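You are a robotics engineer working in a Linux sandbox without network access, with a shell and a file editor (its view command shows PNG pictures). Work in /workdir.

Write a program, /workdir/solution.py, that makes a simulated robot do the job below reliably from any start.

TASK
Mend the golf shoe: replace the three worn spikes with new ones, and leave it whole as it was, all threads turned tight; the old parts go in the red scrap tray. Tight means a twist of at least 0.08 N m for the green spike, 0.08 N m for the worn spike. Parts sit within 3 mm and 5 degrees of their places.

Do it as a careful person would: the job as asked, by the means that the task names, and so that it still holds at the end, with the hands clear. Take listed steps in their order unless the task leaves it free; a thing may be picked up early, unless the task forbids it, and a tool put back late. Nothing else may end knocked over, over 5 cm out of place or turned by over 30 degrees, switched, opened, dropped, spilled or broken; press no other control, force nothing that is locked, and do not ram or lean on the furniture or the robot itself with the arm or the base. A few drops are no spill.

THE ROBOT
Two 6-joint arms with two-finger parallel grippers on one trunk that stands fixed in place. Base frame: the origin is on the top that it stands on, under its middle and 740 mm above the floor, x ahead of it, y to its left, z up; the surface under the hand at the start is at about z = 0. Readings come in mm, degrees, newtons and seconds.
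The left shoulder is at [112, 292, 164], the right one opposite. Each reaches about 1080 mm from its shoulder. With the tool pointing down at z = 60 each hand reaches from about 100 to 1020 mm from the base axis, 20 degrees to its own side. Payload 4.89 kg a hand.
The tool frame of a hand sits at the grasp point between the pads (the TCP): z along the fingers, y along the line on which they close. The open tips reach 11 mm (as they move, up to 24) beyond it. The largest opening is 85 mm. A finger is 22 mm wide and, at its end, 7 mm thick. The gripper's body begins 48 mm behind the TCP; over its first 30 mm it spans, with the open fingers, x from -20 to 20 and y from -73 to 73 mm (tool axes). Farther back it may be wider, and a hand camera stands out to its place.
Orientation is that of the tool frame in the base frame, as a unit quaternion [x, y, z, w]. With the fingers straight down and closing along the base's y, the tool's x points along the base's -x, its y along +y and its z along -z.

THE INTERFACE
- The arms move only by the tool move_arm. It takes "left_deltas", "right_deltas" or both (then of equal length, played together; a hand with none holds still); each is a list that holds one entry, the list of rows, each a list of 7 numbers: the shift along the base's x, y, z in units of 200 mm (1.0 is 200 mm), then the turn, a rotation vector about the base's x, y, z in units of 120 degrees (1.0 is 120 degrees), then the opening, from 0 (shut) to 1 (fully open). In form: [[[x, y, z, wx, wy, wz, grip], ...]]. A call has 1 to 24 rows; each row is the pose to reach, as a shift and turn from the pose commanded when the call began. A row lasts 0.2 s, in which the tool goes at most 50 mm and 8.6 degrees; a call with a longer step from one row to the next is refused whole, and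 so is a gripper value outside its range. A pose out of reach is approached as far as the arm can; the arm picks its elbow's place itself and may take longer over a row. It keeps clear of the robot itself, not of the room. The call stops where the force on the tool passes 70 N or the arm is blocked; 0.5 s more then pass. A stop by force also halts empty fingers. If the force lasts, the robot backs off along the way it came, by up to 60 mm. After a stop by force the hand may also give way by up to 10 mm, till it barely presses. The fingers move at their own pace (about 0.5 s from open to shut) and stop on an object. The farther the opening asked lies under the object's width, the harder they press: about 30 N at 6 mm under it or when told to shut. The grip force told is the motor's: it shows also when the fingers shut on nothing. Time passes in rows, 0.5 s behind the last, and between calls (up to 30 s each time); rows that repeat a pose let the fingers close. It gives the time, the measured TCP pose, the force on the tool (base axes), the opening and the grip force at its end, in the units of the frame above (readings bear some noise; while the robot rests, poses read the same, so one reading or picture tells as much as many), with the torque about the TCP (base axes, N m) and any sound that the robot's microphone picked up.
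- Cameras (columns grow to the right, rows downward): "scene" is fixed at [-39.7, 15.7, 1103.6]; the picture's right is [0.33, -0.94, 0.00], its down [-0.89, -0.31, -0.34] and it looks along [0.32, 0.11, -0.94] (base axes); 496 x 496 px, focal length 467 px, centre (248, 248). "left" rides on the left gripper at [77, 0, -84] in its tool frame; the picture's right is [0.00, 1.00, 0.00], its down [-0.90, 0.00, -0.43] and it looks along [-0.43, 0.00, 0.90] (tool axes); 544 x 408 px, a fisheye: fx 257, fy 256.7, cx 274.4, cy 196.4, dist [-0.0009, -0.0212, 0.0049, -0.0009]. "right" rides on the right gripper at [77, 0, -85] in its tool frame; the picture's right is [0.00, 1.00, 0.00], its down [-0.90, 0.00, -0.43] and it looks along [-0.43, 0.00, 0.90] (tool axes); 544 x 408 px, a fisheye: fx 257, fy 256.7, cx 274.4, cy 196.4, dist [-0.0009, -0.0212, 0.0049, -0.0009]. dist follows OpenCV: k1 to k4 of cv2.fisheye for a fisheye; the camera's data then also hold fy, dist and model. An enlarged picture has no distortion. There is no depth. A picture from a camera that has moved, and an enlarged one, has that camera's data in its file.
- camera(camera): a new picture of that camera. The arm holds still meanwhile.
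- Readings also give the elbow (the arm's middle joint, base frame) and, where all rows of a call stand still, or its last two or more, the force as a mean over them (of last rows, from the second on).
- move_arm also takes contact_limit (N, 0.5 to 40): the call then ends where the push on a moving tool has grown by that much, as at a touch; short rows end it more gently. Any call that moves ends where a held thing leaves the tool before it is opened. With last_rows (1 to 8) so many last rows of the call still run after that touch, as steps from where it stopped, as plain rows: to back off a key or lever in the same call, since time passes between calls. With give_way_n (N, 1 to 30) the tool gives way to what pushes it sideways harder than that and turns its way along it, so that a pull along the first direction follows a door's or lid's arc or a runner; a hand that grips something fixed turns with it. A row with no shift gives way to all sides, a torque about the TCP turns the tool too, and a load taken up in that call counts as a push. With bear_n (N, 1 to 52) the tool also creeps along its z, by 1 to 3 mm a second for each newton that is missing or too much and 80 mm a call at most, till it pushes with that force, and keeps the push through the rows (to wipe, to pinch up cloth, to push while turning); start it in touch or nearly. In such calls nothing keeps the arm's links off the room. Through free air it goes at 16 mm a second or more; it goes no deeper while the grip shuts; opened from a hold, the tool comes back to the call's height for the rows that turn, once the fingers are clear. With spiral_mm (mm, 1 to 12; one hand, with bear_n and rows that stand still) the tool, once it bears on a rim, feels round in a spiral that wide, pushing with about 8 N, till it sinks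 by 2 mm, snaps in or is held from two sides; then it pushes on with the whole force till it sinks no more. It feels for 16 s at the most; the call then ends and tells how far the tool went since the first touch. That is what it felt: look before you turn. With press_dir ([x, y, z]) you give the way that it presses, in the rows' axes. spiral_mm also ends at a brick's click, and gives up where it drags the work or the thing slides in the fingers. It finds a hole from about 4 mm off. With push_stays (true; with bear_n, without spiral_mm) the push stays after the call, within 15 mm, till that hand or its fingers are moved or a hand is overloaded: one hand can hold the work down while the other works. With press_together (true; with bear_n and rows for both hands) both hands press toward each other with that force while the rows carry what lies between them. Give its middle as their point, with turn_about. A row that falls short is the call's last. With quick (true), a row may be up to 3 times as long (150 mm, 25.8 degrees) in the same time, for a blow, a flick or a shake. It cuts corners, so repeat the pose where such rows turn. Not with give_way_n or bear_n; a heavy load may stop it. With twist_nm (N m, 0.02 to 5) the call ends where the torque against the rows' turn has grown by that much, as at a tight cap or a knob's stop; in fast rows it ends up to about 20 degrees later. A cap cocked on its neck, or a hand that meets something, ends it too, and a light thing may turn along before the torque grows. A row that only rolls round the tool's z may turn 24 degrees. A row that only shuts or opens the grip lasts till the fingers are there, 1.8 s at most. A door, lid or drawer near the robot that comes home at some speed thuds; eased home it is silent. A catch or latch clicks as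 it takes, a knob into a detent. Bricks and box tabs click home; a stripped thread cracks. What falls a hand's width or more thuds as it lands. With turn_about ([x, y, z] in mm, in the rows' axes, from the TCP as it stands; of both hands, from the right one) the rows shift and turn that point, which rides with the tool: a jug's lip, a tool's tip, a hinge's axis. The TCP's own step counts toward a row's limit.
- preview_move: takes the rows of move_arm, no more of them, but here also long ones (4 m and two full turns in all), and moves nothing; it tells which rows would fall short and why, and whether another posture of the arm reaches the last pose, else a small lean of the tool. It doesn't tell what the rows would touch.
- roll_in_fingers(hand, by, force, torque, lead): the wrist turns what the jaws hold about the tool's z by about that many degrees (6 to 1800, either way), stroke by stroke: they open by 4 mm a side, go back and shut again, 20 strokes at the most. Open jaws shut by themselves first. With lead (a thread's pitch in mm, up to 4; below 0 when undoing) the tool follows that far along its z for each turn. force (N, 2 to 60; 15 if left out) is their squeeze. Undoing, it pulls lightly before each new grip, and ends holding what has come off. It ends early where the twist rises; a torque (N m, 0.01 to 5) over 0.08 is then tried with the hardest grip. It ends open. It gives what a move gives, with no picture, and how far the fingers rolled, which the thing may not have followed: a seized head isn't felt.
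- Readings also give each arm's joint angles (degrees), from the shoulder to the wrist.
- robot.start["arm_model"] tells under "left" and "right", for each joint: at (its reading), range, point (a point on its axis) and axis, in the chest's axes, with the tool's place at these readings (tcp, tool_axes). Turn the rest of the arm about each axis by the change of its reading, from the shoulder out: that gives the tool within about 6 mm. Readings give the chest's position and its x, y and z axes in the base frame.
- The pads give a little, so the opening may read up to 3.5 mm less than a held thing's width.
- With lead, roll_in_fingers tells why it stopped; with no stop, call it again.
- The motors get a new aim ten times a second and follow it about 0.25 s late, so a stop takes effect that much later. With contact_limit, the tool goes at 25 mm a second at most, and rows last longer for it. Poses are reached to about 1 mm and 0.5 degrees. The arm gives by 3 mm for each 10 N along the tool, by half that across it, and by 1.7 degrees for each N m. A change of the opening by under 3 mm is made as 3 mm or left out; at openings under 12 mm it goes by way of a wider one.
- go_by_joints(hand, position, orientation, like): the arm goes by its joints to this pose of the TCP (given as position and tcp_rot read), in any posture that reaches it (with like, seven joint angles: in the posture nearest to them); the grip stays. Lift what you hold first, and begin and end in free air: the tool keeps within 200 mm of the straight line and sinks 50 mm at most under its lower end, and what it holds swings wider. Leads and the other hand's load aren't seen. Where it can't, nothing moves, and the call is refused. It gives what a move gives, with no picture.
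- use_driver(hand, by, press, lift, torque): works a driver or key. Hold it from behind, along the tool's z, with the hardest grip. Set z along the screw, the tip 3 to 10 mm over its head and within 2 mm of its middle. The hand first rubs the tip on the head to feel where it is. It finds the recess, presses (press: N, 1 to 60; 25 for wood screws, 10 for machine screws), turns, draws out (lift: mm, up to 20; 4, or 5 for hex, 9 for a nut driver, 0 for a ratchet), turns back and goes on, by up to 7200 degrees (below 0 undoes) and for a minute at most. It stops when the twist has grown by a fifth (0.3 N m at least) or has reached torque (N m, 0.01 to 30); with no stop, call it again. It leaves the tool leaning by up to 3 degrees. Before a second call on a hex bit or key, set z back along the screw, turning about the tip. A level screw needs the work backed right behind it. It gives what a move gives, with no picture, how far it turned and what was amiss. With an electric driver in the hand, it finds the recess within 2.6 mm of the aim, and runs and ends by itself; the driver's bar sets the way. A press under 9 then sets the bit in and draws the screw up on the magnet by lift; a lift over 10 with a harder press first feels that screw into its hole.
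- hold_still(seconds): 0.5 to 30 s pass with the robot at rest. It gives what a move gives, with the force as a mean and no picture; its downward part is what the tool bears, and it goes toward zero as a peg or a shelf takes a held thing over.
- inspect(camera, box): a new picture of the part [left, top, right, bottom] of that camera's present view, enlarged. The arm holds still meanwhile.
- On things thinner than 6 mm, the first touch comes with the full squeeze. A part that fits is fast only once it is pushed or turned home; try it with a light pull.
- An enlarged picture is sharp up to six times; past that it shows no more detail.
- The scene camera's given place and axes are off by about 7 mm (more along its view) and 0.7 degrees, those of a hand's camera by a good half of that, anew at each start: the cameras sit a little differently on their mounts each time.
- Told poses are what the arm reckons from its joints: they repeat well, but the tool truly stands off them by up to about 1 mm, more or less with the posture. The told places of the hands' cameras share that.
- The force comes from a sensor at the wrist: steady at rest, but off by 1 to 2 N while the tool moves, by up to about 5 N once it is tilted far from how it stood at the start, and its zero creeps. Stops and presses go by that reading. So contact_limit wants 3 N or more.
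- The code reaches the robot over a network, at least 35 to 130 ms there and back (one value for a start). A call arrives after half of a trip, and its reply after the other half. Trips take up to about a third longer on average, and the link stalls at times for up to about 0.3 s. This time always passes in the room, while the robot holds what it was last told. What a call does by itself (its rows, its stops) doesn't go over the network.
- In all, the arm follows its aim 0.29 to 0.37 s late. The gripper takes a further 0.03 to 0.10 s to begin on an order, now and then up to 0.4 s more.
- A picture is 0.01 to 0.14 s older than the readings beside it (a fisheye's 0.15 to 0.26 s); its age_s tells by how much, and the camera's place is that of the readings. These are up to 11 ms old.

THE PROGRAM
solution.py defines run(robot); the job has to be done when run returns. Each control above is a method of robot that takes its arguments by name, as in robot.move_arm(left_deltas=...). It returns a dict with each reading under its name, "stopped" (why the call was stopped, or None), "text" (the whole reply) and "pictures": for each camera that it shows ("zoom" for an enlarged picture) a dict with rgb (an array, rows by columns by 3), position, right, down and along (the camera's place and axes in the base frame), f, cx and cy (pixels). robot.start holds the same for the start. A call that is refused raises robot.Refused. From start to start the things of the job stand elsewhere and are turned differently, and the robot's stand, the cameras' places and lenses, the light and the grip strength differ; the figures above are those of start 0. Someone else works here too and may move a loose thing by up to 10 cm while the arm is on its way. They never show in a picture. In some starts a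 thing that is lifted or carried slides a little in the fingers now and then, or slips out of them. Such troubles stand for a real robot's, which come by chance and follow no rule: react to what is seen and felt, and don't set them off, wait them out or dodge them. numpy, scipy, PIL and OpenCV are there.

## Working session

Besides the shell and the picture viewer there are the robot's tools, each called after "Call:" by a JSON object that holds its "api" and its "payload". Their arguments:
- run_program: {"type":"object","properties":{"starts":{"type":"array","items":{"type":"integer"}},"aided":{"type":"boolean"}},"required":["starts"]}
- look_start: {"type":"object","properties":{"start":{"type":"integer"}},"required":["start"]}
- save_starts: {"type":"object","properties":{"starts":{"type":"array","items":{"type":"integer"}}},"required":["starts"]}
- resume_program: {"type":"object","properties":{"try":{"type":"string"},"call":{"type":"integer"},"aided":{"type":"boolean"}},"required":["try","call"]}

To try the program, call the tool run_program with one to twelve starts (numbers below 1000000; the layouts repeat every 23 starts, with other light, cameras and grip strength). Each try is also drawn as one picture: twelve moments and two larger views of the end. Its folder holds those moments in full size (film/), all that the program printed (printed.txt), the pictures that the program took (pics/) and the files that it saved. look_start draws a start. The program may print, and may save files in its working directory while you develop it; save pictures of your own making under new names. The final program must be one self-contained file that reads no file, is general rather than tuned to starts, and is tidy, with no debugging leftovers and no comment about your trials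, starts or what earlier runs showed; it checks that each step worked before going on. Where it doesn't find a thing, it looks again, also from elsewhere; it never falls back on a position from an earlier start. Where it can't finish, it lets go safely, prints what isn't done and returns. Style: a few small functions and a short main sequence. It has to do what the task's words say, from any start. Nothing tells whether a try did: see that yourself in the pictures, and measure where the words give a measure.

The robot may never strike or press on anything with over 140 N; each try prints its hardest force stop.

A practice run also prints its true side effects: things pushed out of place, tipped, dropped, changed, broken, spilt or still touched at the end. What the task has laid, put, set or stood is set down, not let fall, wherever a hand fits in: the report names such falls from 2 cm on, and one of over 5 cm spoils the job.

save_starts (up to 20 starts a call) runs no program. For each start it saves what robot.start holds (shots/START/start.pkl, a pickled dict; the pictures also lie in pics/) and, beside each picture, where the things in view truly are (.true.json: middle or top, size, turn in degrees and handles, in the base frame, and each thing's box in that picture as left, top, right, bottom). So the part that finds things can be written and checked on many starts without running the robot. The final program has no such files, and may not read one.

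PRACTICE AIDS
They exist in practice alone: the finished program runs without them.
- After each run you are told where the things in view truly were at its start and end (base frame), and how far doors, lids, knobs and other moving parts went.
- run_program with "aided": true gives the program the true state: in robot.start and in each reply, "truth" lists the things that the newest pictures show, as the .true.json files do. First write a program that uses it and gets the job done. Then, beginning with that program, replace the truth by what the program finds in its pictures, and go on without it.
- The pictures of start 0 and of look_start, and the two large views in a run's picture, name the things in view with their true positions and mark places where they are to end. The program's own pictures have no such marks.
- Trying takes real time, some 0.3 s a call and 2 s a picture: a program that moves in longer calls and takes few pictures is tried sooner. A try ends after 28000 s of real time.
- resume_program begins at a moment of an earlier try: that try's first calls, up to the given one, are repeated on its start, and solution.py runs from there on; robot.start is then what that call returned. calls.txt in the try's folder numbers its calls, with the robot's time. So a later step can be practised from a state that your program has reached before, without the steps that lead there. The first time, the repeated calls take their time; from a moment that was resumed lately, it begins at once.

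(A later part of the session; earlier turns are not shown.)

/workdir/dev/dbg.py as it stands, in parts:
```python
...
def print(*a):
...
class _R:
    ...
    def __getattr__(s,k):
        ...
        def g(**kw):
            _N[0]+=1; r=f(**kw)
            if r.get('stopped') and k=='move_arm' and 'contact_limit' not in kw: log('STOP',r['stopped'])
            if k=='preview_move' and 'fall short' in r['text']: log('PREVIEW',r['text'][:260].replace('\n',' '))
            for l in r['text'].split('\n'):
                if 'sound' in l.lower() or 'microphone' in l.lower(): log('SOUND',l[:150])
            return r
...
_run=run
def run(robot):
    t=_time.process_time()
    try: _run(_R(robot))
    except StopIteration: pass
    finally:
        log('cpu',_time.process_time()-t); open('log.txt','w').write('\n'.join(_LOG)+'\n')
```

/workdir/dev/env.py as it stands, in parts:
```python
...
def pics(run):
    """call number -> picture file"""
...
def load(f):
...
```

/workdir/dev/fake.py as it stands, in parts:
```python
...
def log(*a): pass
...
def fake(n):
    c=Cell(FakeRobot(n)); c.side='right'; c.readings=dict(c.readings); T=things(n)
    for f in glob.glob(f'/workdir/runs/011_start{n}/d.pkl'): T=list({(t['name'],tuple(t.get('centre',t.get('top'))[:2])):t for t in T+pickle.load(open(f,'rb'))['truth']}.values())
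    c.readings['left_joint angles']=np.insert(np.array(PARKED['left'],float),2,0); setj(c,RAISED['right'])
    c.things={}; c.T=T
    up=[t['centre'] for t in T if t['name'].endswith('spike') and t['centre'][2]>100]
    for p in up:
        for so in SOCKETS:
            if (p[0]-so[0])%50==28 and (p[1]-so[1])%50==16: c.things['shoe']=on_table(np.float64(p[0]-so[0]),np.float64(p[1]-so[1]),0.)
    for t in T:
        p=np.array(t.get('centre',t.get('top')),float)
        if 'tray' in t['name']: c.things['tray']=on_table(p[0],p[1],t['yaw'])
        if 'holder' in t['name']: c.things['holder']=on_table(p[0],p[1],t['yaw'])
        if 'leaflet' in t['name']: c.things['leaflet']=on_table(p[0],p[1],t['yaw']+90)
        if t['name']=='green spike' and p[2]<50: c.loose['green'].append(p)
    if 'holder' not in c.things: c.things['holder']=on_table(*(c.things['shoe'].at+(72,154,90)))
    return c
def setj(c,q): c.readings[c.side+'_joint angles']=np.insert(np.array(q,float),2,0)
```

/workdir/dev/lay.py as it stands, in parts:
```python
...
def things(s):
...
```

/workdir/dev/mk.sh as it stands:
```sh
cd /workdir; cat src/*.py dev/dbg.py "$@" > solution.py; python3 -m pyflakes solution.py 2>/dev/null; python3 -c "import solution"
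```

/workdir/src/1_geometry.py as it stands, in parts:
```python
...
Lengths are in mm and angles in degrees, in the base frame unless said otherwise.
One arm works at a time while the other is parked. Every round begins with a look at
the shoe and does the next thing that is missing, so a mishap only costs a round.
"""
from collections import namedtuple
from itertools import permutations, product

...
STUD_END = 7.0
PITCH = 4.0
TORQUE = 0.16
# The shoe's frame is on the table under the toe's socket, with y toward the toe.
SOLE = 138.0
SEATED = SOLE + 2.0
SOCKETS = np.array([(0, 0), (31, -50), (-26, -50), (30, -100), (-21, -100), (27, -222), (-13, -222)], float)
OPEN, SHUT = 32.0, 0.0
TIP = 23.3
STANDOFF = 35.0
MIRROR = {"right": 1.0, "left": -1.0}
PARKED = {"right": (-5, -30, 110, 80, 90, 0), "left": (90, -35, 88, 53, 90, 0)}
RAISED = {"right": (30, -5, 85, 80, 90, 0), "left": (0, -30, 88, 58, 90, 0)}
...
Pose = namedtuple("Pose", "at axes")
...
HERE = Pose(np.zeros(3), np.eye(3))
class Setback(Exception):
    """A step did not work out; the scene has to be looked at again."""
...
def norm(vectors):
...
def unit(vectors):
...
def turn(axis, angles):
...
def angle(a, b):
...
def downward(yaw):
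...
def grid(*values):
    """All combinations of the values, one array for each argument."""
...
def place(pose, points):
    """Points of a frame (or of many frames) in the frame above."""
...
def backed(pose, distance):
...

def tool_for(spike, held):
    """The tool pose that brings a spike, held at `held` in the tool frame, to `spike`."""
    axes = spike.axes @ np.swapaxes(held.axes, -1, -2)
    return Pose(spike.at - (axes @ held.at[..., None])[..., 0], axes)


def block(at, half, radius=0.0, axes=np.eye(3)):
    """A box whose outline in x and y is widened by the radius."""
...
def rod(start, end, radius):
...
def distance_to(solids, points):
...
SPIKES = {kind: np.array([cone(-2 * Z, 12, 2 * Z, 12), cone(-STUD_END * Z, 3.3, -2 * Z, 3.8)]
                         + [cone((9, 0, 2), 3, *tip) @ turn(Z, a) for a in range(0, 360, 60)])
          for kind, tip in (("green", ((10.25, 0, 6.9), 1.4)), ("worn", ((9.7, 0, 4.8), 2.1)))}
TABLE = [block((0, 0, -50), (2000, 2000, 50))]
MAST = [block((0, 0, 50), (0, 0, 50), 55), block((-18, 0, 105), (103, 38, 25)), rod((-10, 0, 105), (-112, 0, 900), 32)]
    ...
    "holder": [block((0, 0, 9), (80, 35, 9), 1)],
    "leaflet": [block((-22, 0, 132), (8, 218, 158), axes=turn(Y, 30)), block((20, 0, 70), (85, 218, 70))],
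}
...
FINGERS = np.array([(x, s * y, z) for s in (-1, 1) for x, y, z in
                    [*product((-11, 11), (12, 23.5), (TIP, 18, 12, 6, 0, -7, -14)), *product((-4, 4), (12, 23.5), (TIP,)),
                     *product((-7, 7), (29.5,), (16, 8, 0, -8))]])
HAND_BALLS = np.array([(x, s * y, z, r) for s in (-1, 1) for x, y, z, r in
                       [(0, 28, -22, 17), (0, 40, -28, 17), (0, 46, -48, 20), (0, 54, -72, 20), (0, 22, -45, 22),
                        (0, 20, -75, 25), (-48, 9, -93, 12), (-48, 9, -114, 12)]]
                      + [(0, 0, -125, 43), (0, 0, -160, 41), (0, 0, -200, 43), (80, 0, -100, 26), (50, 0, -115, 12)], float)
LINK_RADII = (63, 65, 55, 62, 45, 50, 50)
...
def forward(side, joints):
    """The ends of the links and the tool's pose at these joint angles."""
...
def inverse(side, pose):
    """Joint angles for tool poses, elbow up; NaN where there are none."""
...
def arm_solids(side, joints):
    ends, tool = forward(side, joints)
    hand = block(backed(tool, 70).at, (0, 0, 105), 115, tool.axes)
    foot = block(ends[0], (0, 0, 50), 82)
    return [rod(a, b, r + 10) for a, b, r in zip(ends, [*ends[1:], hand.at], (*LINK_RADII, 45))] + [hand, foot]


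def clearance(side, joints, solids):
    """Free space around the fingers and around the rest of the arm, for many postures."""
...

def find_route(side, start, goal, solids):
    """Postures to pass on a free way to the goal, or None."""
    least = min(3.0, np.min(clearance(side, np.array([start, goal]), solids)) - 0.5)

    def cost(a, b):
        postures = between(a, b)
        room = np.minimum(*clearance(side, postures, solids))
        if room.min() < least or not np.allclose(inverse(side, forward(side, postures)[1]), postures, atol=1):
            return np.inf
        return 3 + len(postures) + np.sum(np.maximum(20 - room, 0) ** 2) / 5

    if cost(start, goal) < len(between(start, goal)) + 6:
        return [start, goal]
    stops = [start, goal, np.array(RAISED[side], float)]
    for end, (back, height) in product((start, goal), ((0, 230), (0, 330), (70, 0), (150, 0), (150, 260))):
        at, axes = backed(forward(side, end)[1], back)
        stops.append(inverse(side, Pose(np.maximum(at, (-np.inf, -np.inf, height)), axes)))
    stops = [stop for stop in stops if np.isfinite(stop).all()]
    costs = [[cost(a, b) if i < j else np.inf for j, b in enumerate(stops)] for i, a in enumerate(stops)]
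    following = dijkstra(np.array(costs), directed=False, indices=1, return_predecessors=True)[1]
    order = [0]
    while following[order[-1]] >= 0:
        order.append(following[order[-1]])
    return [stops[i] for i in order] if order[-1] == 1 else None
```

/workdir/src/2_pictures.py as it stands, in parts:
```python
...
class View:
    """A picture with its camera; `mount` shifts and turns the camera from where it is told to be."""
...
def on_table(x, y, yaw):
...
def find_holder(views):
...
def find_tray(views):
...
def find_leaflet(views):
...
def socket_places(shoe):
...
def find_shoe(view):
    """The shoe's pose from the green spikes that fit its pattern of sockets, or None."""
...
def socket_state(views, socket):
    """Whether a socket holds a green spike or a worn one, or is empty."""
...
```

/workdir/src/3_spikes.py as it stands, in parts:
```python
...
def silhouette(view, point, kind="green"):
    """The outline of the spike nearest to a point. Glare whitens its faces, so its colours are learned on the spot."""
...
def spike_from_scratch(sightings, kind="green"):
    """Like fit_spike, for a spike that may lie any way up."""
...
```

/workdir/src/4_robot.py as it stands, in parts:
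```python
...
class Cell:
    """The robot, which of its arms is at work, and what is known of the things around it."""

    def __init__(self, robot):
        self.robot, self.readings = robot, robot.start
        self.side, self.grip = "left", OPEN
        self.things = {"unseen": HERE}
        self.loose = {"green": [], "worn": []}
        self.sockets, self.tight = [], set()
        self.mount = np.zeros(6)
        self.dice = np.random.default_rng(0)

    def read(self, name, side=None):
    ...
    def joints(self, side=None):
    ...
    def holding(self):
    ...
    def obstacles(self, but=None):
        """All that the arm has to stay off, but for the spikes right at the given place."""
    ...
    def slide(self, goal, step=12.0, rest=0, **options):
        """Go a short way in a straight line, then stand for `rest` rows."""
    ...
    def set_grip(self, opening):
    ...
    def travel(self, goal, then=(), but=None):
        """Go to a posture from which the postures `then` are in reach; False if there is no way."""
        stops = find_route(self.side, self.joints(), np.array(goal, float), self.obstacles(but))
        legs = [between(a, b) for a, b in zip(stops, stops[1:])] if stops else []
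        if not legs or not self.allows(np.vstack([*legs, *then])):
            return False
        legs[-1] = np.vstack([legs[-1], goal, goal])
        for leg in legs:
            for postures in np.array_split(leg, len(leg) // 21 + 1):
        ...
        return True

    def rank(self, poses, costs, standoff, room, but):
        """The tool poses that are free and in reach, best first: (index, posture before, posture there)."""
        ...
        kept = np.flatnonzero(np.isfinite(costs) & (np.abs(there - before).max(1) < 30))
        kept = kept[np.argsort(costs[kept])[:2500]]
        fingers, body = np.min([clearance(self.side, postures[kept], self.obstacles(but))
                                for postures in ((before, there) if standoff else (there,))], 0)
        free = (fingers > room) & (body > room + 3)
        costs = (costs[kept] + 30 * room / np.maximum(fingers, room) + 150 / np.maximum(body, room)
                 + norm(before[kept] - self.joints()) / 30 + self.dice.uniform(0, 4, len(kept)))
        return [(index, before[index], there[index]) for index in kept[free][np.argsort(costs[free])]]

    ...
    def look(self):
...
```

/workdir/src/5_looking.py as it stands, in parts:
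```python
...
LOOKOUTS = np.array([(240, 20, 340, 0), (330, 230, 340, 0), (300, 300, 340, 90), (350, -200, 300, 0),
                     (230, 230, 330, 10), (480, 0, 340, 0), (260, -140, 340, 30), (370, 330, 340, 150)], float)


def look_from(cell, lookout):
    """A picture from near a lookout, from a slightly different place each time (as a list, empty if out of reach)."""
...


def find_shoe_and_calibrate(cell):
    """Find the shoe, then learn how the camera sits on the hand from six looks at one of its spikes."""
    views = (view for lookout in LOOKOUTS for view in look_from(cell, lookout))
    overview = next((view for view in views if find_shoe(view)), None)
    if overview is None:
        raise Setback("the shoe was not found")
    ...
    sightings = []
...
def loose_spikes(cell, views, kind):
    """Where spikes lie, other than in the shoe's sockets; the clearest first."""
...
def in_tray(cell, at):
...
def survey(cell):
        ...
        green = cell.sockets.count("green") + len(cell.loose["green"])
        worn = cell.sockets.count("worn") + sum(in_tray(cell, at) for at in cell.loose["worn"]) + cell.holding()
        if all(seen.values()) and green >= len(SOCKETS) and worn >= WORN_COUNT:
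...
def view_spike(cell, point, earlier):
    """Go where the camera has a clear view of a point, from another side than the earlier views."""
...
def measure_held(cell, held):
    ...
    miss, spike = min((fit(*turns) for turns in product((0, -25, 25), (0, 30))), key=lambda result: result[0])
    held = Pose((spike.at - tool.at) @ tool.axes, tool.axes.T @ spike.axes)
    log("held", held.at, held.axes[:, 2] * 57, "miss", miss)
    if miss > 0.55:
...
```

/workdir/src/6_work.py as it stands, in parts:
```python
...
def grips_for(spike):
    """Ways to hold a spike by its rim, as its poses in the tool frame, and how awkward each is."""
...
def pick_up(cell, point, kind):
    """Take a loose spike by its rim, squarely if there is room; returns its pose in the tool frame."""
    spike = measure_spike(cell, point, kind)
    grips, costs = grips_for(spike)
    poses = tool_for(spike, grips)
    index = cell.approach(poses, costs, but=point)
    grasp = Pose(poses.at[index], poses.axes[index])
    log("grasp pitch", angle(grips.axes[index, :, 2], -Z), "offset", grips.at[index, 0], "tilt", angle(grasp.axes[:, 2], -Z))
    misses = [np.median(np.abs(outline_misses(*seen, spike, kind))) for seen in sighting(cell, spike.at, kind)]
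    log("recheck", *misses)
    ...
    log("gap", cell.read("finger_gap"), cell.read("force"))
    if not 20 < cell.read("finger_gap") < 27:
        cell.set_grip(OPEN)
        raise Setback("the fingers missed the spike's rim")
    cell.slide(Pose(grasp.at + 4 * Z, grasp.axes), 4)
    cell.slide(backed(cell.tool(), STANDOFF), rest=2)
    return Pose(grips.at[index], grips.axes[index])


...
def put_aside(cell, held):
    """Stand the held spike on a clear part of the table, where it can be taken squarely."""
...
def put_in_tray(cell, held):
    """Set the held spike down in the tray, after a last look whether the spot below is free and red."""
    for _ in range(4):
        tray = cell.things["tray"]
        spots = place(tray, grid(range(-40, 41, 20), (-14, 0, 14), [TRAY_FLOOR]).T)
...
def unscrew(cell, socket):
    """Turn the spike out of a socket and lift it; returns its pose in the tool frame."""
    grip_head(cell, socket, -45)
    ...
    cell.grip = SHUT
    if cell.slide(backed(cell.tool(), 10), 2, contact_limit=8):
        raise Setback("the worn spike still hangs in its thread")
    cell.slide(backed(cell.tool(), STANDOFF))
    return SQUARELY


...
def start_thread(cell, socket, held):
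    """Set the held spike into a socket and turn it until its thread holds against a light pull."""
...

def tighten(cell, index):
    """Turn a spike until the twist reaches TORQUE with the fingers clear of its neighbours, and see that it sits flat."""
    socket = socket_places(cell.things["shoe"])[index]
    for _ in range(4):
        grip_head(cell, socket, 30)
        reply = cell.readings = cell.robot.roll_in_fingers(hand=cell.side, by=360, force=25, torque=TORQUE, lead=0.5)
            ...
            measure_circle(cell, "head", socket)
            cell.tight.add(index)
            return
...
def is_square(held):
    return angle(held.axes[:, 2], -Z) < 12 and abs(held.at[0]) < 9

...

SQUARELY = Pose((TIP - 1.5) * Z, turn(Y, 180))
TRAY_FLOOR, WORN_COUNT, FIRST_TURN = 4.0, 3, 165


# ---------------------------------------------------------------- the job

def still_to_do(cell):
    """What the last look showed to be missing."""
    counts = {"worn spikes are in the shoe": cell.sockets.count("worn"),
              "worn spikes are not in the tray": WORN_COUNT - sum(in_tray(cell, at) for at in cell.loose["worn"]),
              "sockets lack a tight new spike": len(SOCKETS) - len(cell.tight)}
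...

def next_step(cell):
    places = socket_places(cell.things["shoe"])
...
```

View /workdir/dev/b.png

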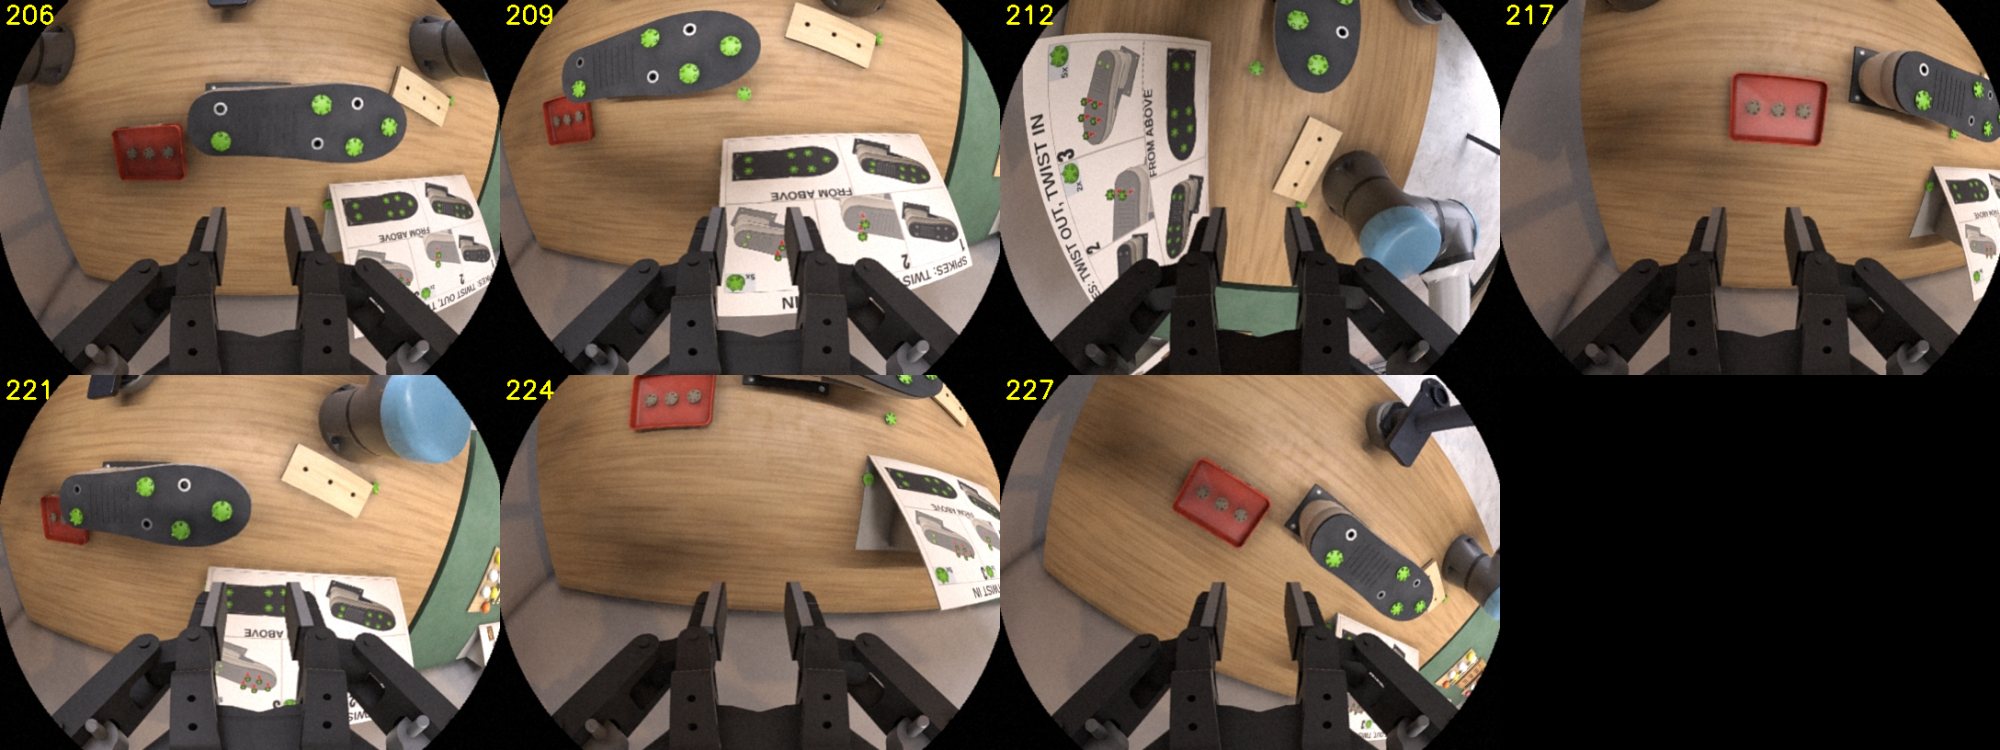

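View /workdir/dev/a.png

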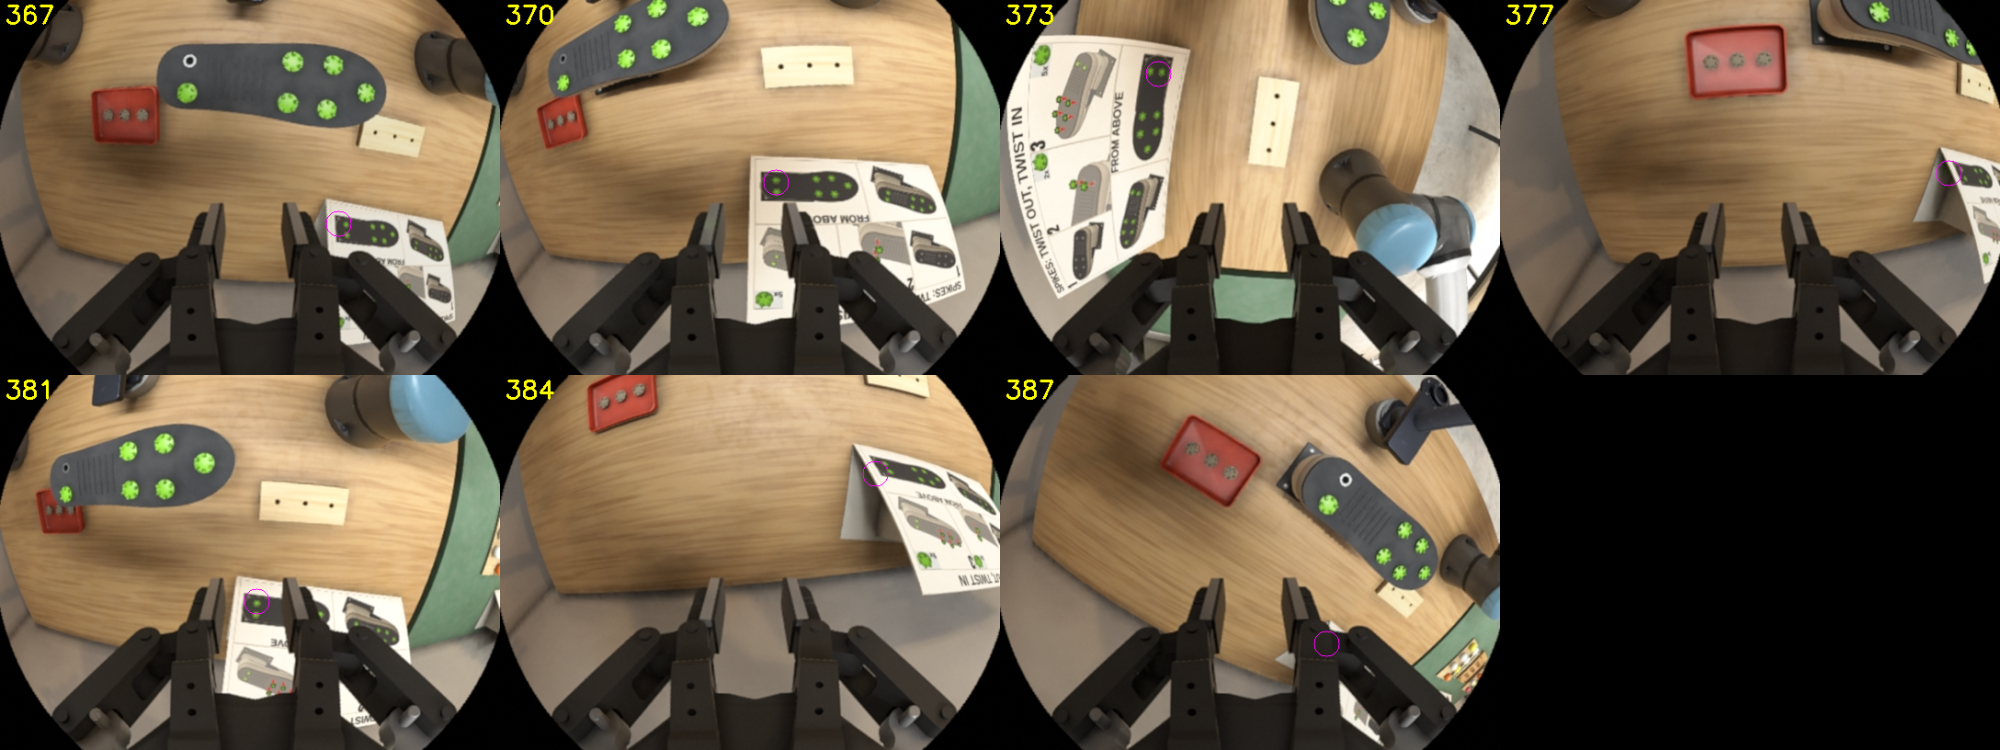

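```bash
cd /workdir && head -1 runs/021_start15/log.txt && cat > dev/t11.py <<'E'
exec(open('/workdir/dev/fake.py').read())
P=pics('runs/021_start15'); import re
m=np.array(re.search(r'calibration \d \[(.*?)\]',open('runs/021_start15/log.txt').read()).group(1).split(),float)[:6]
p=np.array([171,477,10.]); S=[(v,silhouette(v,p)) for v in [View(load(P[n]),m) for n in P if 150<n<=162]]
miss,sp=spike_from_scratch(S); print(miss,sp.at,sp.axes[:,2])
c=fake(15); c.loose['green']=[]
views=[View(load(P[n]),m) for n in P if 203<n<=227]; h=find_holder(views); print(h.at,np.degrees(np.arctan2(h.axes[1,0],h.axes[0,0])))
c.things['holder']=h
for side in 'right','left':
    c.side=side; o='left' if side=='right' else 'right'
    c.readings[o+'_joint angles']=np.insert(np.array(PARKED[o],float),2,0); setj(c,RAISED[side])
    g,co=grips_for(sp); po=tool_for(sp,g); q=inverse(side,po); q0=inverse(side,backed(po,35))
    f=distance_to(c.obstacles(p),place(po,FINGERS)).min(1)
    k=np.isfinite(co); print(side,'tilt ok',k.sum(),'fingers ok',(k&(f>1)).sum(),'>0',(k&(f>0)).sum(),'>-2',(k&(f>-2)).sum())
    k&=np.isfinite(q).all(1)&np.isfinite(q0).all(1); print(' ik',k.sum(),(k&(f>1)).sum())
    i=np.flatnonzero(k); fi,b=clearance(side,q[i],c.obstacles(p))
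    for j in np.argsort(-np.minimum(fi,b-3))[:4]: print(' ',fi[j].round(1),b[j].round(1),q[i[j]],po.axes[i[j],:,2],g.at[i[j]])
E
python3 dev/t11.py
```

```text
[31] calibration 6 [-1.7  1.1  3.4  0.3  0.   0.  -0.9 -3.1 60. ] 0.12
0.21224423431858344 [171.02 477.26  10.4 ] [-0.02  0.82  0.57]
[181.66 383.38   0.  ] 75.0695003224165
right tilt ok 1830 fingers ok 52 >0 102 >-2 208
 ik 487 24
  -2.7 3.4 [ 66.96  66.35  37.1  104.49  62.98 -36.  ] [-0.41  0.19 -0.89] [ 7.   0.  19.3]
  -2.7 3.4 [ 66.96  66.35  37.1  104.49  62.98 144.  ] [-0.41  0.19 -0.89] [-7.  -0.  19.3]
  -3.0 4.8 [ 65.4   61.18  52.23 123.07  57.16 -33.04] [-0.43  0.35 -0.83] [ 7.   0.  19.3]
  -3.0 4.8 [ 65.4   61.18  52.23 123.07  57.16 146.96] [-0.43  0.35 -0.83] [-7.  -0.  19.3]
left tilt ok 1830 fingers ok 52 >0 102 >-2 208
 ik 984 11
  2.0 11.1 [-97.43 -11.11 153.87  97.55  93.73 171.36] [ 0.03 -0.71 -0.7 ] [ 4.   0.  20.8]
  1.6 3.7 [-96.28   0.82 149.53  95.17  94.23 -17.21] [ 0.02 -0.82 -0.57] [-7.  -0.  21.8]
  0.6 5.7 [-99.83 -12.42 154.4   96.44  93.76 159.85] [ 0.06 -0.71 -0.7 ] [ 7.   0.  20.8]
  2.4 3.5 [-95.93   1.65 149.35  95.8   93.94  -7.01] [ 0.02 -0.82 -0.57] [-4.  -0.  21.8]
```

```bash
cd /workdir && cp -r src dev/src_v021 && python3 - <<'E'
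import sys; sys.path.insert(0,'dev'); from ed import *
sub(1,'''One arm works at a time while the other is parked. Every round begins with a look at
the shoe and does the next thing that is missing, so a mishap only costs a round.''','''The right arm works while the left one is parked. Every round begins with a look at
the scene and does the next thing that is missing, so a mishap only costs a round.''',
'''TORQUE = 0.16
''','''TORQUE = 0.16
WORN_COUNT = 3
TRAY_FLOOR = 4.0
''',
'''STANDOFF = 35.0
''','''STANDOFF = 35.0
ROUNDS, ATTEMPTS = 50, 4
''',
'''PARKED = {"right": (-5, -30, 110, 80, 90, 0), "left": (90, -35, 88, 53, 90, 0)}''','''PARKED = (90, -35, 88, 53, 90, 0)''',
'''block((20, 0, 70), (85, 218, 70))]''','''block((-15, 0, 0), (90, 212, 2))]''',
'''def tool_for(spike, held):''','''def held_by(tool, spike):
    """A spike's pose in the tool frame."""
    return Pose((spike.at - tool.at) @ tool.axes, tool.axes.T @ spike.axes)


def tool_for(spike, held):''',
'''TABLE = [''','''SQUARELY = Pose((TIP - 1.5) * Z, turn(Y, 180))
TABLE = [''')
fn(1,'between','''
def between(start, end, slowness=1):
    """Postures from one to another, in steps that each fit into a row."""
    change = np.abs(np.subtract(end, start))
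    pitch = abs(np.dot(np.subtract(end, start), (0, 1, 1, -1, 0, 0)))
    rows = max((change[[0, 4, 5]].sum() + pitch) / 8, slowness * np.dot(change, (16, 16, 10, 5, 4, 0)) / 70)
    return np.linspace(start, end, int(rows) + 3)[1:]


def waypoints(side, ends, loaded):
    """Postures above and behind the ends of a way; with a load also beside its high end, to climb there."""
    poses = []
    for end in ends:
        tool = forward(side, end)[1]
        spots = [(backed(tool, back).at, height) for back, height in ((0, 200), (0, 330), (70, 0), (150, 0), (150, 250))]
        poses += [Pose(np.r_[at[:2], max(at[2], height)], tool.axes) for at, height in spots]
        if loaded and tool.at[2] > SOLE:
            around = tool.at + 150 * turn(Z, np.arange(0, 360, 45)) @ X
            poses += [Pose(np.r_[at[:2], height], tool.axes) for at, height in product(around, (70, 200))]
    postures = [inverse(side, pose) for pose in poses]
    return [np.array(RAISED[side], float)] + [posture for posture in postures if np.isfinite(posture).all()]
''')
fn(1,'find_route','''
def find_route(side, start, goal, solids, loaded):
    """Postures to pass on a free way to the goal, or None. A load is kept low over the table where it can be."""
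    least = min(3.0, np.min(clearance(side, np.array([start, goal]), solids)) - 0.5)

    def cost(a, b):
        postures = between(a, b)
        tool, room = forward(side, postures)[1], np.minimum(*clearance(side, postures, solids))
        if room.min() < least or not np.allclose(inverse(side, tool), postures, atol=1):
            return np.inf
        carried = loaded * norm(tool.at[-1] - forward(side, a)[1].at) * np.mean(tool.at[:, 2] ** 2) / 1e5
        return 3 + len(postures) + np.sum(np.maximum(20 - room, 0) ** 2) / 5 + carried

    if cost(start, goal) < len(between(start, goal)) + 6:
        return [start, goal]
    stops = [start, goal, *waypoints(side, (start, goal), loaded)]
    costs = [[cost(a, b) if i < j else np.inf for j, b in enumerate(stops)] for i, a in enumerate(stops)]
    following = dijkstra(np.array(costs), directed=False, indices=1, return_predecessors=True)[1]
    order = [0]
    while following[order[-1]] >= 0:
        order.append(following[order[-1]])
    return [stops[i] for i in order] if order[-1] == 1 else None
''')
sub(4,'''        stops = find_route(self.side, self.joints(), np.array(goal, float), self.obstacles(but))
        legs = [between(a, b) for a, b in zip(stops, stops[1:])] if stops else []
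''','''        stops = find_route(self.side, self.joints(), np.array(goal, float), self.obstacles(but), self.holding())
        legs = [between(a, b, 3 if self.holding() else 1) for a, b in zip(stops, stops[1:])] if stops else []
        if self.holding() and stops: log("carry", *[forward(self.side, stop)[1].at.round() for stop in stops])
''','''        self.sockets, self.tight = [], set()
''','''        self.sockets, self.tight, self.failures = [], set(), []
''','''    """The robot, which of its arms is at work, and what is known of the things around it."""''','''    """The robot, which of its arms is to move, and what is known of the things around it."""''')
fn(4,'use','')
sub(5,'''    held = Pose((spike.at - tool.at) @ tool.axes, tool.axes.T @ spike.axes)
''','''    held = held_by(tool, spike)
''')
fn(5,'survey','''
def looks(cell):
    """Pictures from the lookouts and then from low down, under the shoe and the leaflet."""
    for lookout in LOOKOUTS:
        *at, yaw = lookout + cell.dice.uniform(-1, 1, 4) * (15, 25, 5, 8)
        posture = inverse(cell.side, Pose(np.array(at), downward(yaw)))
        if np.isfinite(posture).all() and cell.travel(posture):
            yield cell.look()
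    for name, spot in HIDEOUTS:
        with suppress(Setback, KeyError):
            view_spike(cell, place(cell.things[name], [spot])[0], [])
            yield cell.look()


def survey(cell):
    """Look around until all things and all spikes are accounted for, or there is nowhere left to look from."""
    views = []
    for view in looks(cell):
        views.append(view)
        if len(views) < 4:
            continue
        seen = {"tray": find_tray(views), "holder": find_holder(views), "leaflet": find_leaflet(views)}
        cell.things.update({name: pose for name, pose in seen.items() if pose})
        if seen["leaflet"]:
            cell.things.pop("unseen", None)
        cell.sockets = [socket_state(views, socket) for socket in socket_places(cell.things["shoe"])]
        cell.loose = {kind: loose_spikes(cell, views, kind) for kind in SPIKES}
        green = cell.sockets.count("green") + len(cell.loose["green"])
        worn = cell.sockets.count("worn") + sum(in_tray(cell, at) for at in cell.loose["worn"]) + cell.holding()
        if all(seen.values()) and green >= len(SOCKETS) and worn >= WORN_COUNT:
            break
    if len(views) < 4:
        raise Setback("the arm could not look around")
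    log("survey", len(views), "".join(state[0] for state in cell.sockets), [k for k, v in seen.items() if not v], "G", *cell.loose["green"], "W", *[at for at in cell.loose["worn"] if not in_tray(cell, at)])
''')
fn(5,'look_from','')
sub(5,'''(260, -140, 340, 30), (370, 330, 340, 150)], float)
''','''(260, -140, 340, 30), (370, 330, 340, 150)], float)
HIDEOUTS = [("shoe", (20, -60, 9)), ("shoe", (-15, -60, 9)), ("shoe", (0, -5, 9)), ("leaflet", (-50, -170, 9))]
''','''    views = (view for lookout in LOOKOUTS for view in look_from(cell, lookout))
    overview = next((view for view in views if find_shoe(view)), None)
''','''    overview = next((view for view in looks(cell) if find_shoe(view)), None)
''')
fn(6,'grips_for','''
def grasps_for(spike):
    """Tool poses that take a spike across its rim, or askew as if it stood upright, and how awkward each is."""
    pitch, roll, offset = grid(range(-170, 181, 10), range(0, 360, 10), (-7, -4, 0, 4, 7))
    depth = np.where(pitch == 0, 1.5, np.minimum(2 + np.abs(pitch) / 20, 4))
    axes = turn(Y, 180 + pitch) @ turn(Z, roll)
    by_rim = tool_for(spike, Pose(np.c_[offset, 0 * offset, TIP - depth], axes))
    askew = tool_for(Pose(spike.at, np.eye(3)), Pose(np.c_[offset, 0 * offset, 0 * offset + TIP - 4], turn(Y, 5) @ axes))
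    poses = Pose(*map(np.concatenate, zip(by_rim, askew)))
    pitch, skew = angle(poses.axes[..., 2], -spike.axes[:, 2]), np.abs(angle(poses.axes[..., 1], spike.axes[:, 2]) - 90)
    tilt = angle(poses.axes[..., 2], -Z)
    return poses, (np.r_[offset ** 2 / 6, offset ** 2 / 6 + 40] + 25 * (pitch > 1) + 60 * (pitch > 141) + pitch / 3 + skew
                   + np.where(tilt < 62, tilt / 8, np.inf))
''')
sub(6,'''    grips, costs = grips_for(spike)
    poses = tool_for(spike, grips)
''','''    poses, costs = grasps_for(spike)
''','''    log("grasp pitch", angle(grips.axes[index, :, 2], -Z), "offset", grips.at[index, 0], "tilt", angle(grasp.axes[:, 2], -Z))
''','''    log("grasp", held_by(grasp, spike).at, "pitch", angle(grasp.axes[:, 2], -spike.axes[:, 2]), "skew", angle(grasp.axes[:, 1], spike.axes[:, 2]) - 90, "tilt", angle(grasp.axes[:, 2], -Z))
''','''    if not 20 < cell.read("finger_gap") < 27:
        cell.set_grip(OPEN)
        raise Setback("the fingers missed the spike's rim")
    cell.slide(Pose(grasp.at + 4 * Z, grasp.axes), 4)
    cell.slide(backed(cell.tool(), STANDOFF), rest=2)
    return Pose(grips.at[index], grips.axes[index])
''','''    if not 9 < cell.read("finger_gap") < 27:
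        cell.set_grip(OPEN)
        raise Setback("the fingers missed the spike")
    lift(cell)
    return held_by(grasp, spike)


def lift(cell):
    """Raise what the fingers hold, unless it resists."""
    if cell.slide(Pose(backed(cell.tool(), 5).at + 4 * Z, cell.tool().axes), 2, contact_limit=8):
        raise Setback("the spike does not come away")
    cell.slide(backed(cell.tool(), STANDOFF - 5), 8, rest=2)
''','''    if cell.slide(backed(cell.tool(), 10), 2, contact_limit=8):
        raise Setback("the worn spike still hangs in its thread")
    cell.slide(backed(cell.tool(), STANDOFF))
    return SQUARELY
''','''    lift(cell)
''','''    """Turn the spike out of a socket and lift it; returns its pose in the tool frame."""''','''    """Turn the spike out of a socket and lift it."""''',
'''def tighten(cell, index):''','''def tighten(cell, socket):''','''    socket = socket_places(cell.things["shoe"])[index]
    for _ in range(4):
        grip_head''','''    for _ in range(4):
        grip_head''','''cell.tight.add(index)''','''cell.tight.add(norm(socket_places(cell.things["shoe"]) - socket).argmin())''',
'''angle(held.axes[:, 2], -Z) < 12 and abs(held.at[0]) < 9''','''angle(held.axes[:, 2], -Z) < 8 and abs(held.at[0]) < 9 and held.at[2] > TIP - 3.5''',
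'''SQUARELY = Pose((TIP - 1.5) * Z, turn(Y, 180))
TRAY_FLOOR, WORN_COUNT, FIRST_TURN = 4.0, 3, 165


''','')
fn(6,'next_step','''
def remove_worn(cell, socket):
    unscrew(cell, socket)
    put_in_tray(cell, SQUARELY)


def gather_worn(cell, point):
    put_in_tray(cell, pick_up(cell, point, "worn"))


def fit_new(cell, point):
    """Screw a loose new spike into the nearest empty socket; one that can't be taken squarely is set aside first."""
    held = pick_up(cell, point, "green")
    socket = min(open_sockets(cell, "empty"), key=lambda socket: norm(socket - point), default=None)
    if socket is None or not is_square(held):
        put_aside(cell, held)
    else:
        start_thread(cell, socket, held)
        tighten(cell, socket)


def open_sockets(cell, state):
    """The places of the sockets in this state that still need work."""
    places = socket_places(cell.things["shoe"])
    return [places[i] for i, seen in enumerate(cell.sockets) if seen == state and i not in cell.tight]


def choose_step(cell):
    """The first of the open steps among those that have failed least often, with its place; None if none is left."""
    def failures(step):
        return sum(action is step[0] and norm(at - step[1]) < 20 for action, at in cell.failures)

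    worn, slack = open_sockets(cell, "worn"), open_sockets(cell, "green")
    strays = [at for at in cell.loose["worn"] if not in_tray(cell, at) and len(worn) + scrapped(cell) < WORN_COUNT]
    # What seems to sit in a socket but can't be turned may only have fallen onto it.
    steps = [(action, at + height * Z) for action, places, height in
             ((tighten, slack, 0), (remove_worn, worn, 0), (gather_worn, strays[:4], 0), (fit_new, cell.loose["green"], 0),
              (gather_worn, worn, STUD_END), (fit_new, slack, STUD_END), (miss_spike, [HERE.at], 0)) for at in places]
    return min((step for step in steps if failures(step) < ATTEMPTS), key=failures, default=None)


def miss_spike(cell, _):
    raise Setback("a spike is missing")


def get_ready(cell):
    """Park the left arm, find the shoe and note which of its spikes are sound."""
    if cell.side == "left" and not cell.travel(PARKED):
        raise Setback("the left arm could not be parked")
    cell.side = "right"
    find_shoe_and_calibrate(cell)
    survey(cell)
    cell.tight = {i for i, state in enumerate(cell.sockets) if state == "green"}


def attempt(cell, action, *arguments):
    """Whether an action worked; if it didn't, the hand is drawn back and emptied."""
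    try:
        action(cell, *arguments)
        return True
    except (Setback, cell.robot.Refused) as trouble:
        print("Setback:", trouble)
        if action is not back_off:
            attempt(cell, back_off)
        return False
''')
fn(6,'run','''
def run(robot):
    cell = Cell(robot)
    for _ in range(ROUNDS):
        if not attempt(cell, survey if cell.sockets else get_ready):
            continue
        step = still_to_do(cell) and choose_step(cell)
        if not step:
            break
        if not attempt(cell, *step):
            cell.failures.append(step)
    attempt(cell, Cell.travel, RAISED[cell.side])
    print("Not done: " + "; ".join(still_to_do(cell)) if still_to_do(cell) else "The shoe is mended.")
''')
sub(6,'WORN_COUNT - sum(in_tray(cell, at) for at in cell.loose["worn"])','WORN_COUNT - scrapped(cell)')
sub(5,'sum(in_tray(cell, at) for at in cell.loose["worn"]) + cell.holding()','scrapped(cell) + cell.holding()','''def looks(cell):''','''def scrapped(cell):
    return sum(in_tray(cell, at) for at in cell.loose["worn"])


def looks(cell):''')
E
sed -i "s/PARKED\['left'\]/PARKED/" dev/fake.py
sed -i "s/log('STOP',r\['stopped'\])/log('STOP',r['stopped'][:60],r['right_position'])/" dev/dbg.py
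sh dev/mk.sh; cat > dev/t11.py <<'E'
exec(open('/workdir/dev/fake.py').read())
def test(c,p,ax):
    p=np.array(p,float)
    sp=Pose(p,Rotation.align_vectors(unit(np.array(ax,float)),Z)[0].as_matrix()); po,co=grasps_for(sp)
    R=c.rank(po,co,35,1,p); print(len(R),end=' ')
    for i,b,t in R[:2]:
        g=Pose(po.at[i],po.axes[i]); h=held_by(g,sp); print(h.at,h.axes[:,2],angle(g.axes[:,2],-Z).round(),np.ravel(clearance('right',t[None],c.obstacles(p))),bool(find_route('right',c.joints(),b,c.obstacles(p),False)),end=' | ')
    print()
c=fake(15); c.loose['green']=[]; c.things['holder']=on_table(*np.array([181.66,383.38,75])); test(c,(171,477.3,10.4),(-.02,.82,.57))
c=fake(12); c.loose['green']=[]
for a in range(0,360,60): test(c,(209.2,176.4,7.4),turn(Z,a)@turn(Y,27)@Z)
E
python3 dev/t11.py
```

```text
0 
0 
0 
0 
0 
0 
0 
```

```bash
cd /workdir && cat > dev/t11.py <<'E'
exec(open('/workdir/dev/fake.py').read())
def test(c,p,ax):
    p=np.array(p,float)
    sp=Pose(p,Rotation.align_vectors(unit(np.array(ax,float)),Z)[0].as_matrix()); po,co=grasps_for(sp)
    q=inverse('right',po); q0=inverse('right',backed(po,35)); O=c.obstacles(p)
    f=distance_to(O,place(po,FINGERS)).min(1); hb=(distance_to(O,place(po,HAND_BALLS[:,:3]))-HAND_BALLS[:,3]).min(1)
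    k=np.isfinite(co); print('tilt ok',k.sum(),'fingers ok',(k&(f>1)).sum(),'hand ok',(k&(f>1)&(hb>4)).sum(),end=' ')
    k&=np.isfinite(q).all(1)&np.isfinite(q0).all(1); print(' ik',k.sum(),(k&(f>1)&(hb>4)).sum(), 'rank',len(c.rank(po,co,35,1,p)))
    i=np.flatnonzero(k); fi,b=np.minimum(clearance('right',q[i],O),clearance('right',q0[i],O))
    for j in np.argsort(-np.minimum(fi,b-3))[:3]: print(' ',fi[j].round(1),b[j].round(1),hb[i[j]].round(1),q[i[j]].round(),po.axes[i[j],:,2],held_by(Pose(po.at[i[j]],po.axes[i[j]]),sp).at,co[i[j]].round())
c=fake(15); c.loose['green']=[]; c.things['holder']=on_table(*np.array([181.66,383.38,75])); test(c,(171,477.3,10.4),(-.02,.82,.57))
c=fake(12); c.loose['green']=[]
for a in range(0,180,60): test(c,(209.2,176.4,7.4),turn(Z,a)@turn(Y,27)@Z)
E
python3 dev/t11.py
```

```text
tilt ok 4010 fingers ok 198 hand ok 12  ik 1515 0 rank 0
  -2.7 5.9 5.9 [ 68.  64.  42. 109.  65. -81.] [-0.37  0.21 -0.91] [ 7.   0.  19.3] 144.0
  -3.1 3.7 3.7 [ 65.  60.  54. 125.  56. -71.] [-0.44  0.37 -0.82] [ 7.  -0.  19.3] 143.0
  -3.1 3.7 3.7 [ 65.  60.  54. 125.  56. 109.] [-0.44  0.37 -0.82] [-7.   0.  19.3] 143.0
tilt ok 4290 fingers ok 898 hand ok 8  ik 4070 8 rank 0
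  1.7 5.0 5.0 [ 69.  54.  58.  69. 104. 165.] [ 0.   -0.71 -0.71] [ 7.  -0.  19.3] 123.0
  1.7 4.8 4.8 [ 80.  39.  96. 125. 134. 104.] [ 0.66 -0.24 -0.71] [ 7.  -0.  19.3] 111.0
  1.7 7.1 7.1 [ 79.  41.  89. 112. 132. 116.] [ 0.61 -0.35 -0.71] [ 7.   0.  19.3] 115.0
tilt ok 4290 fingers ok 898 hand ok 8  ik 4035 8 rank 0
  1.7 5.0 5.0 [ 69.  54.  58.  69. 104. 165.] [ 0.   -0.71 -0.71] [ 7.  -0.  19.3] 100.0
  1.7 4.8 4.8 [ 80.  39.  96. 125. 134. 104.] [ 0.66 -0.24 -0.71] [ 7.  -0.  19.3] 124.0
  1.7 7.1 7.1 [ 79.  41.  89. 112. 132. 116.] [ 0.61 -0.35 -0.71] [ 7.   0.  19.3] 123.0
tilt ok 4290 fingers ok 898 hand ok 8  ik 4064 8 rank 0
  1.7 5.0 5.0 [ 69.  54.  58.  69. 104. 165.] [ 0.   -0.71 -0.71] [ 7.  -0.  19.3] 100.0
  1.7 4.8 4.8 [ 80.  39.  96. 125. 134. 104.] [ 0.66 -0.24 -0.71] [ 7.  -0.  19.3] 105.0
  1.7 7.1 7.1 [ 79.  41.  89. 112. 132. 116.] [ 0.61 -0.35 -0.71] [ 7.   0.  19.3] 100.0
```

```bash
cd /workdir && python3 - <<'E'
import sys; sys.path.insert(0,'dev'); from ed import *
sub(4,'''        kept = kept[np.argsort(costs[kept])[:2500]]
''','')
sub(1,'rod(a, b, r + 10) for a, b, r in zip(ends, [*ends[1:], hand.at], (*LINK_RADII, 45))]','rod(*link) for link in zip(ends, [*ends[1:], hand.at], (*LINK_RADII, 50))]','(0, 0, 50), 82)','(0, 0, 50), 78)')
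E
sed -i 's/range(0,180,60)/range(0,60,60)/; s/\[:3\]: print/[:5]: print/' dev/t11.py; python3 dev/t11.py
```

```text
tilt ok 4010 fingers ok 198 hand ok 27  ik 1515 0 rank 0
  -0.9 4.1 4.1 [ 67.  59.  56. 130.  63. 152.] [-0.32  0.38 -0.87] [-7.  -0.  19.3] 64.0
  -0.9 4.1 4.1 [ 67.  59.  56. 130.  63. -28.] [-0.32  0.38 -0.87] [ 7.   0.  19.3] 64.0
  -0.5 2.0 2.0 [ 68.  64.  42. 112.  69. -31.] [-0.31  0.22 -0.93] [ 7.   0.  19.3] 59.0
  -0.5 2.0 2.0 [ 68.  64.  42. 112.  69. 149.] [-0.31  0.22 -0.93] [-7.   0.  19.3] 59.0
  -1.4 2.4 2.4 [ 68.  63.  43. 112.  69. 149.] [-0.31  0.22 -0.93] [-4.   0.  19.3] 54.0
tilt ok 4290 fingers ok 898 hand ok 11  ik 4070 11 rank 3
  1.7 5.0 5.0 [ 69.  54.  58.  69. 104. 165.] [ 0.   -0.71 -0.71] [ 7.  -0.  19.3] 123.0
  1.7 4.8 4.8 [ 80.  39.  96. 125. 134. 104.] [ 0.66 -0.24 -0.71] [ 7.  -0.  19.3] 111.0
  1.7 7.1 7.1 [ 79.  41.  89. 112. 132. 116.] [ 0.61 -0.35 -0.71] [ 7.   0.  19.3] 115.0
  1.8 3.0 3.0 [ 70.  62.  45.  54. 106. -12.] [ 0.   -0.82 -0.57] [-7.   0.  19.3] 127.0
  1.7 2.7 2.7 [ 67.  55.  57.  67.  99. 171.] [-0.12 -0.7  -0.71] [ 7.   0.  19.3] 121.0
```

```bash
cd /workdir && python3 - <<'E'
import sys; sys.path.insert(0,'dev'); from ed import *
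fn(6,'grasps_for','''
def grasps_for(spike):
    """Tool poses that take a spike across its rim or, at a pinch, askew, and how awkward each is."""
    def around(axes, pitches, skews):
        skew, pitch, roll, offset = grid(skews, pitches, range(0, 360, 10), (-7, -4, 0, 4, 7))
        depth = np.where(pitch == 0, 1.5, np.minimum(2 + np.abs(pitch) / 20, 4))
        held = Pose(np.c_[offset, 0 * offset, TIP - depth], turn(X, skew) @ turn(Y, 180 + pitch) @ turn(Z, roll))
        return *tool_for(Pose(spike.at, axes), held), offset ** 2 / 6 + 10 * len(skews)

    at, axes, costs = map(np.concatenate, zip(around(spike.axes, range(-170, 181, 10), [0]),
                                              around(np.eye(3), range(-55, 56, 10), range(-14, 15, 7))))
    pitch, tilt = angle(axes[..., 2], -spike.axes[:, 2]), angle(axes[..., 2], -Z)
    costs += 25 * (pitch > 1) + 60 * (pitch > 141) + pitch / 3 + np.abs(angle(axes[..., 1], spike.axes[:, 2]) - 90)
    return Pose(at, axes), costs + np.where(tilt < 62, tilt / 8, np.inf)
''')
sub(6,' and held.at[2] > TIP - 3.5','')
E
time python3 dev/t11.py
```

```text
tilt ok 12650 fingers ok 532 hand ok 65  ik 5551 4 rank 4
  1.3 4.6 4.6 [ 69.  67.  35. 103.  70. 137.] [-0.31  0.15 -0.94] [-7.   -0.   20.55] 118.0
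  1.3 4.6 4.6 [ 69.  67.  35. 103.  70. -43.] [-0.31  0.15 -0.94] [ 7.    0.   20.55] 118.0
  1.3 9.8 9.8 [ 69.  70.  26.  95.  70. 127.] [-0.34  0.1  -0.94] [-7.   -0.   20.55] 124.0
  1.3 9.8 9.8 [ 69.  70.  26.  95.  70. -53.] [-0.34  0.1  -0.94] [ 7.    0.   20.55] 124.0
  1.0 4.3 4.3 [ 70.  67.  32. 101.  74. -61.] [-0.26  0.12 -0.96] [ 7.    0.   20.55] 134.0
tilt ok 12930 fingers ok 1618 hand ok 11  ik 12240 11 rank 3
  1.7 5.0 5.0 [ 69.  54.  58.  69. 104. 165.] [ 0.   -0.71 -0.71] [ 7.  -0.  19.3] 133.0
  1.7 4.8 4.8 [ 80.  39.  96. 125. 134. 104.] [ 0.66 -0.24 -0.71] [ 7.  -0.  19.3] 121.0
  1.7 7.1 7.1 [ 79.  41.  89. 112. 132. 116.] [ 0.61 -0.35 -0.71] [ 7.   0.  19.3] 125.0
  0.2 5.3 5.3 [ 83.  43.  94. 121. 144. -76.] [ 0.78 -0.26 -0.57] [-7.   0.  19.3] 121.0
  0.2 5.5 5.5 [ 70.  63.  45.  53. 105.  -6.] [-0.02 -0.82 -0.57] [-7.   0.  19.3] 141.0
real	0m13.229s
user	0m12.610s
sys	0m0.578s
```

```bash
cd /workdir && python3 - <<'E'
import sys; sys.path.insert(0,'dev'); from ed import *
sub(4,'''        free = (fingers > room) & (body > room + 3)
        costs = (costs[kept] + 30 * room / np.maximum(fingers, room) + 150 / np.maximum(body, room)
                 + norm(before[kept] - self.joints()) / 30 + self.dice.uniform(0, 4, len(kept)))
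''','''        free = (fingers > room - 2) & (body > room + 3)
        cramped = 40 * np.maximum(room - fingers, 0) + 30 * room / np.maximum(fingers, room) + 150 / np.maximum(body, room)
        costs = costs[kept] + cramped + norm(before[kept] - self.joints()) / 30 + self.dice.uniform(0, 4, len(kept))
''')
sub(1,'from itertools','from contextlib import suppress\nfrom itertools')
E
sh dev/mk.sh; python3 -m pyflakes --version
```

```text
python3.13: No module named pyflakes
```

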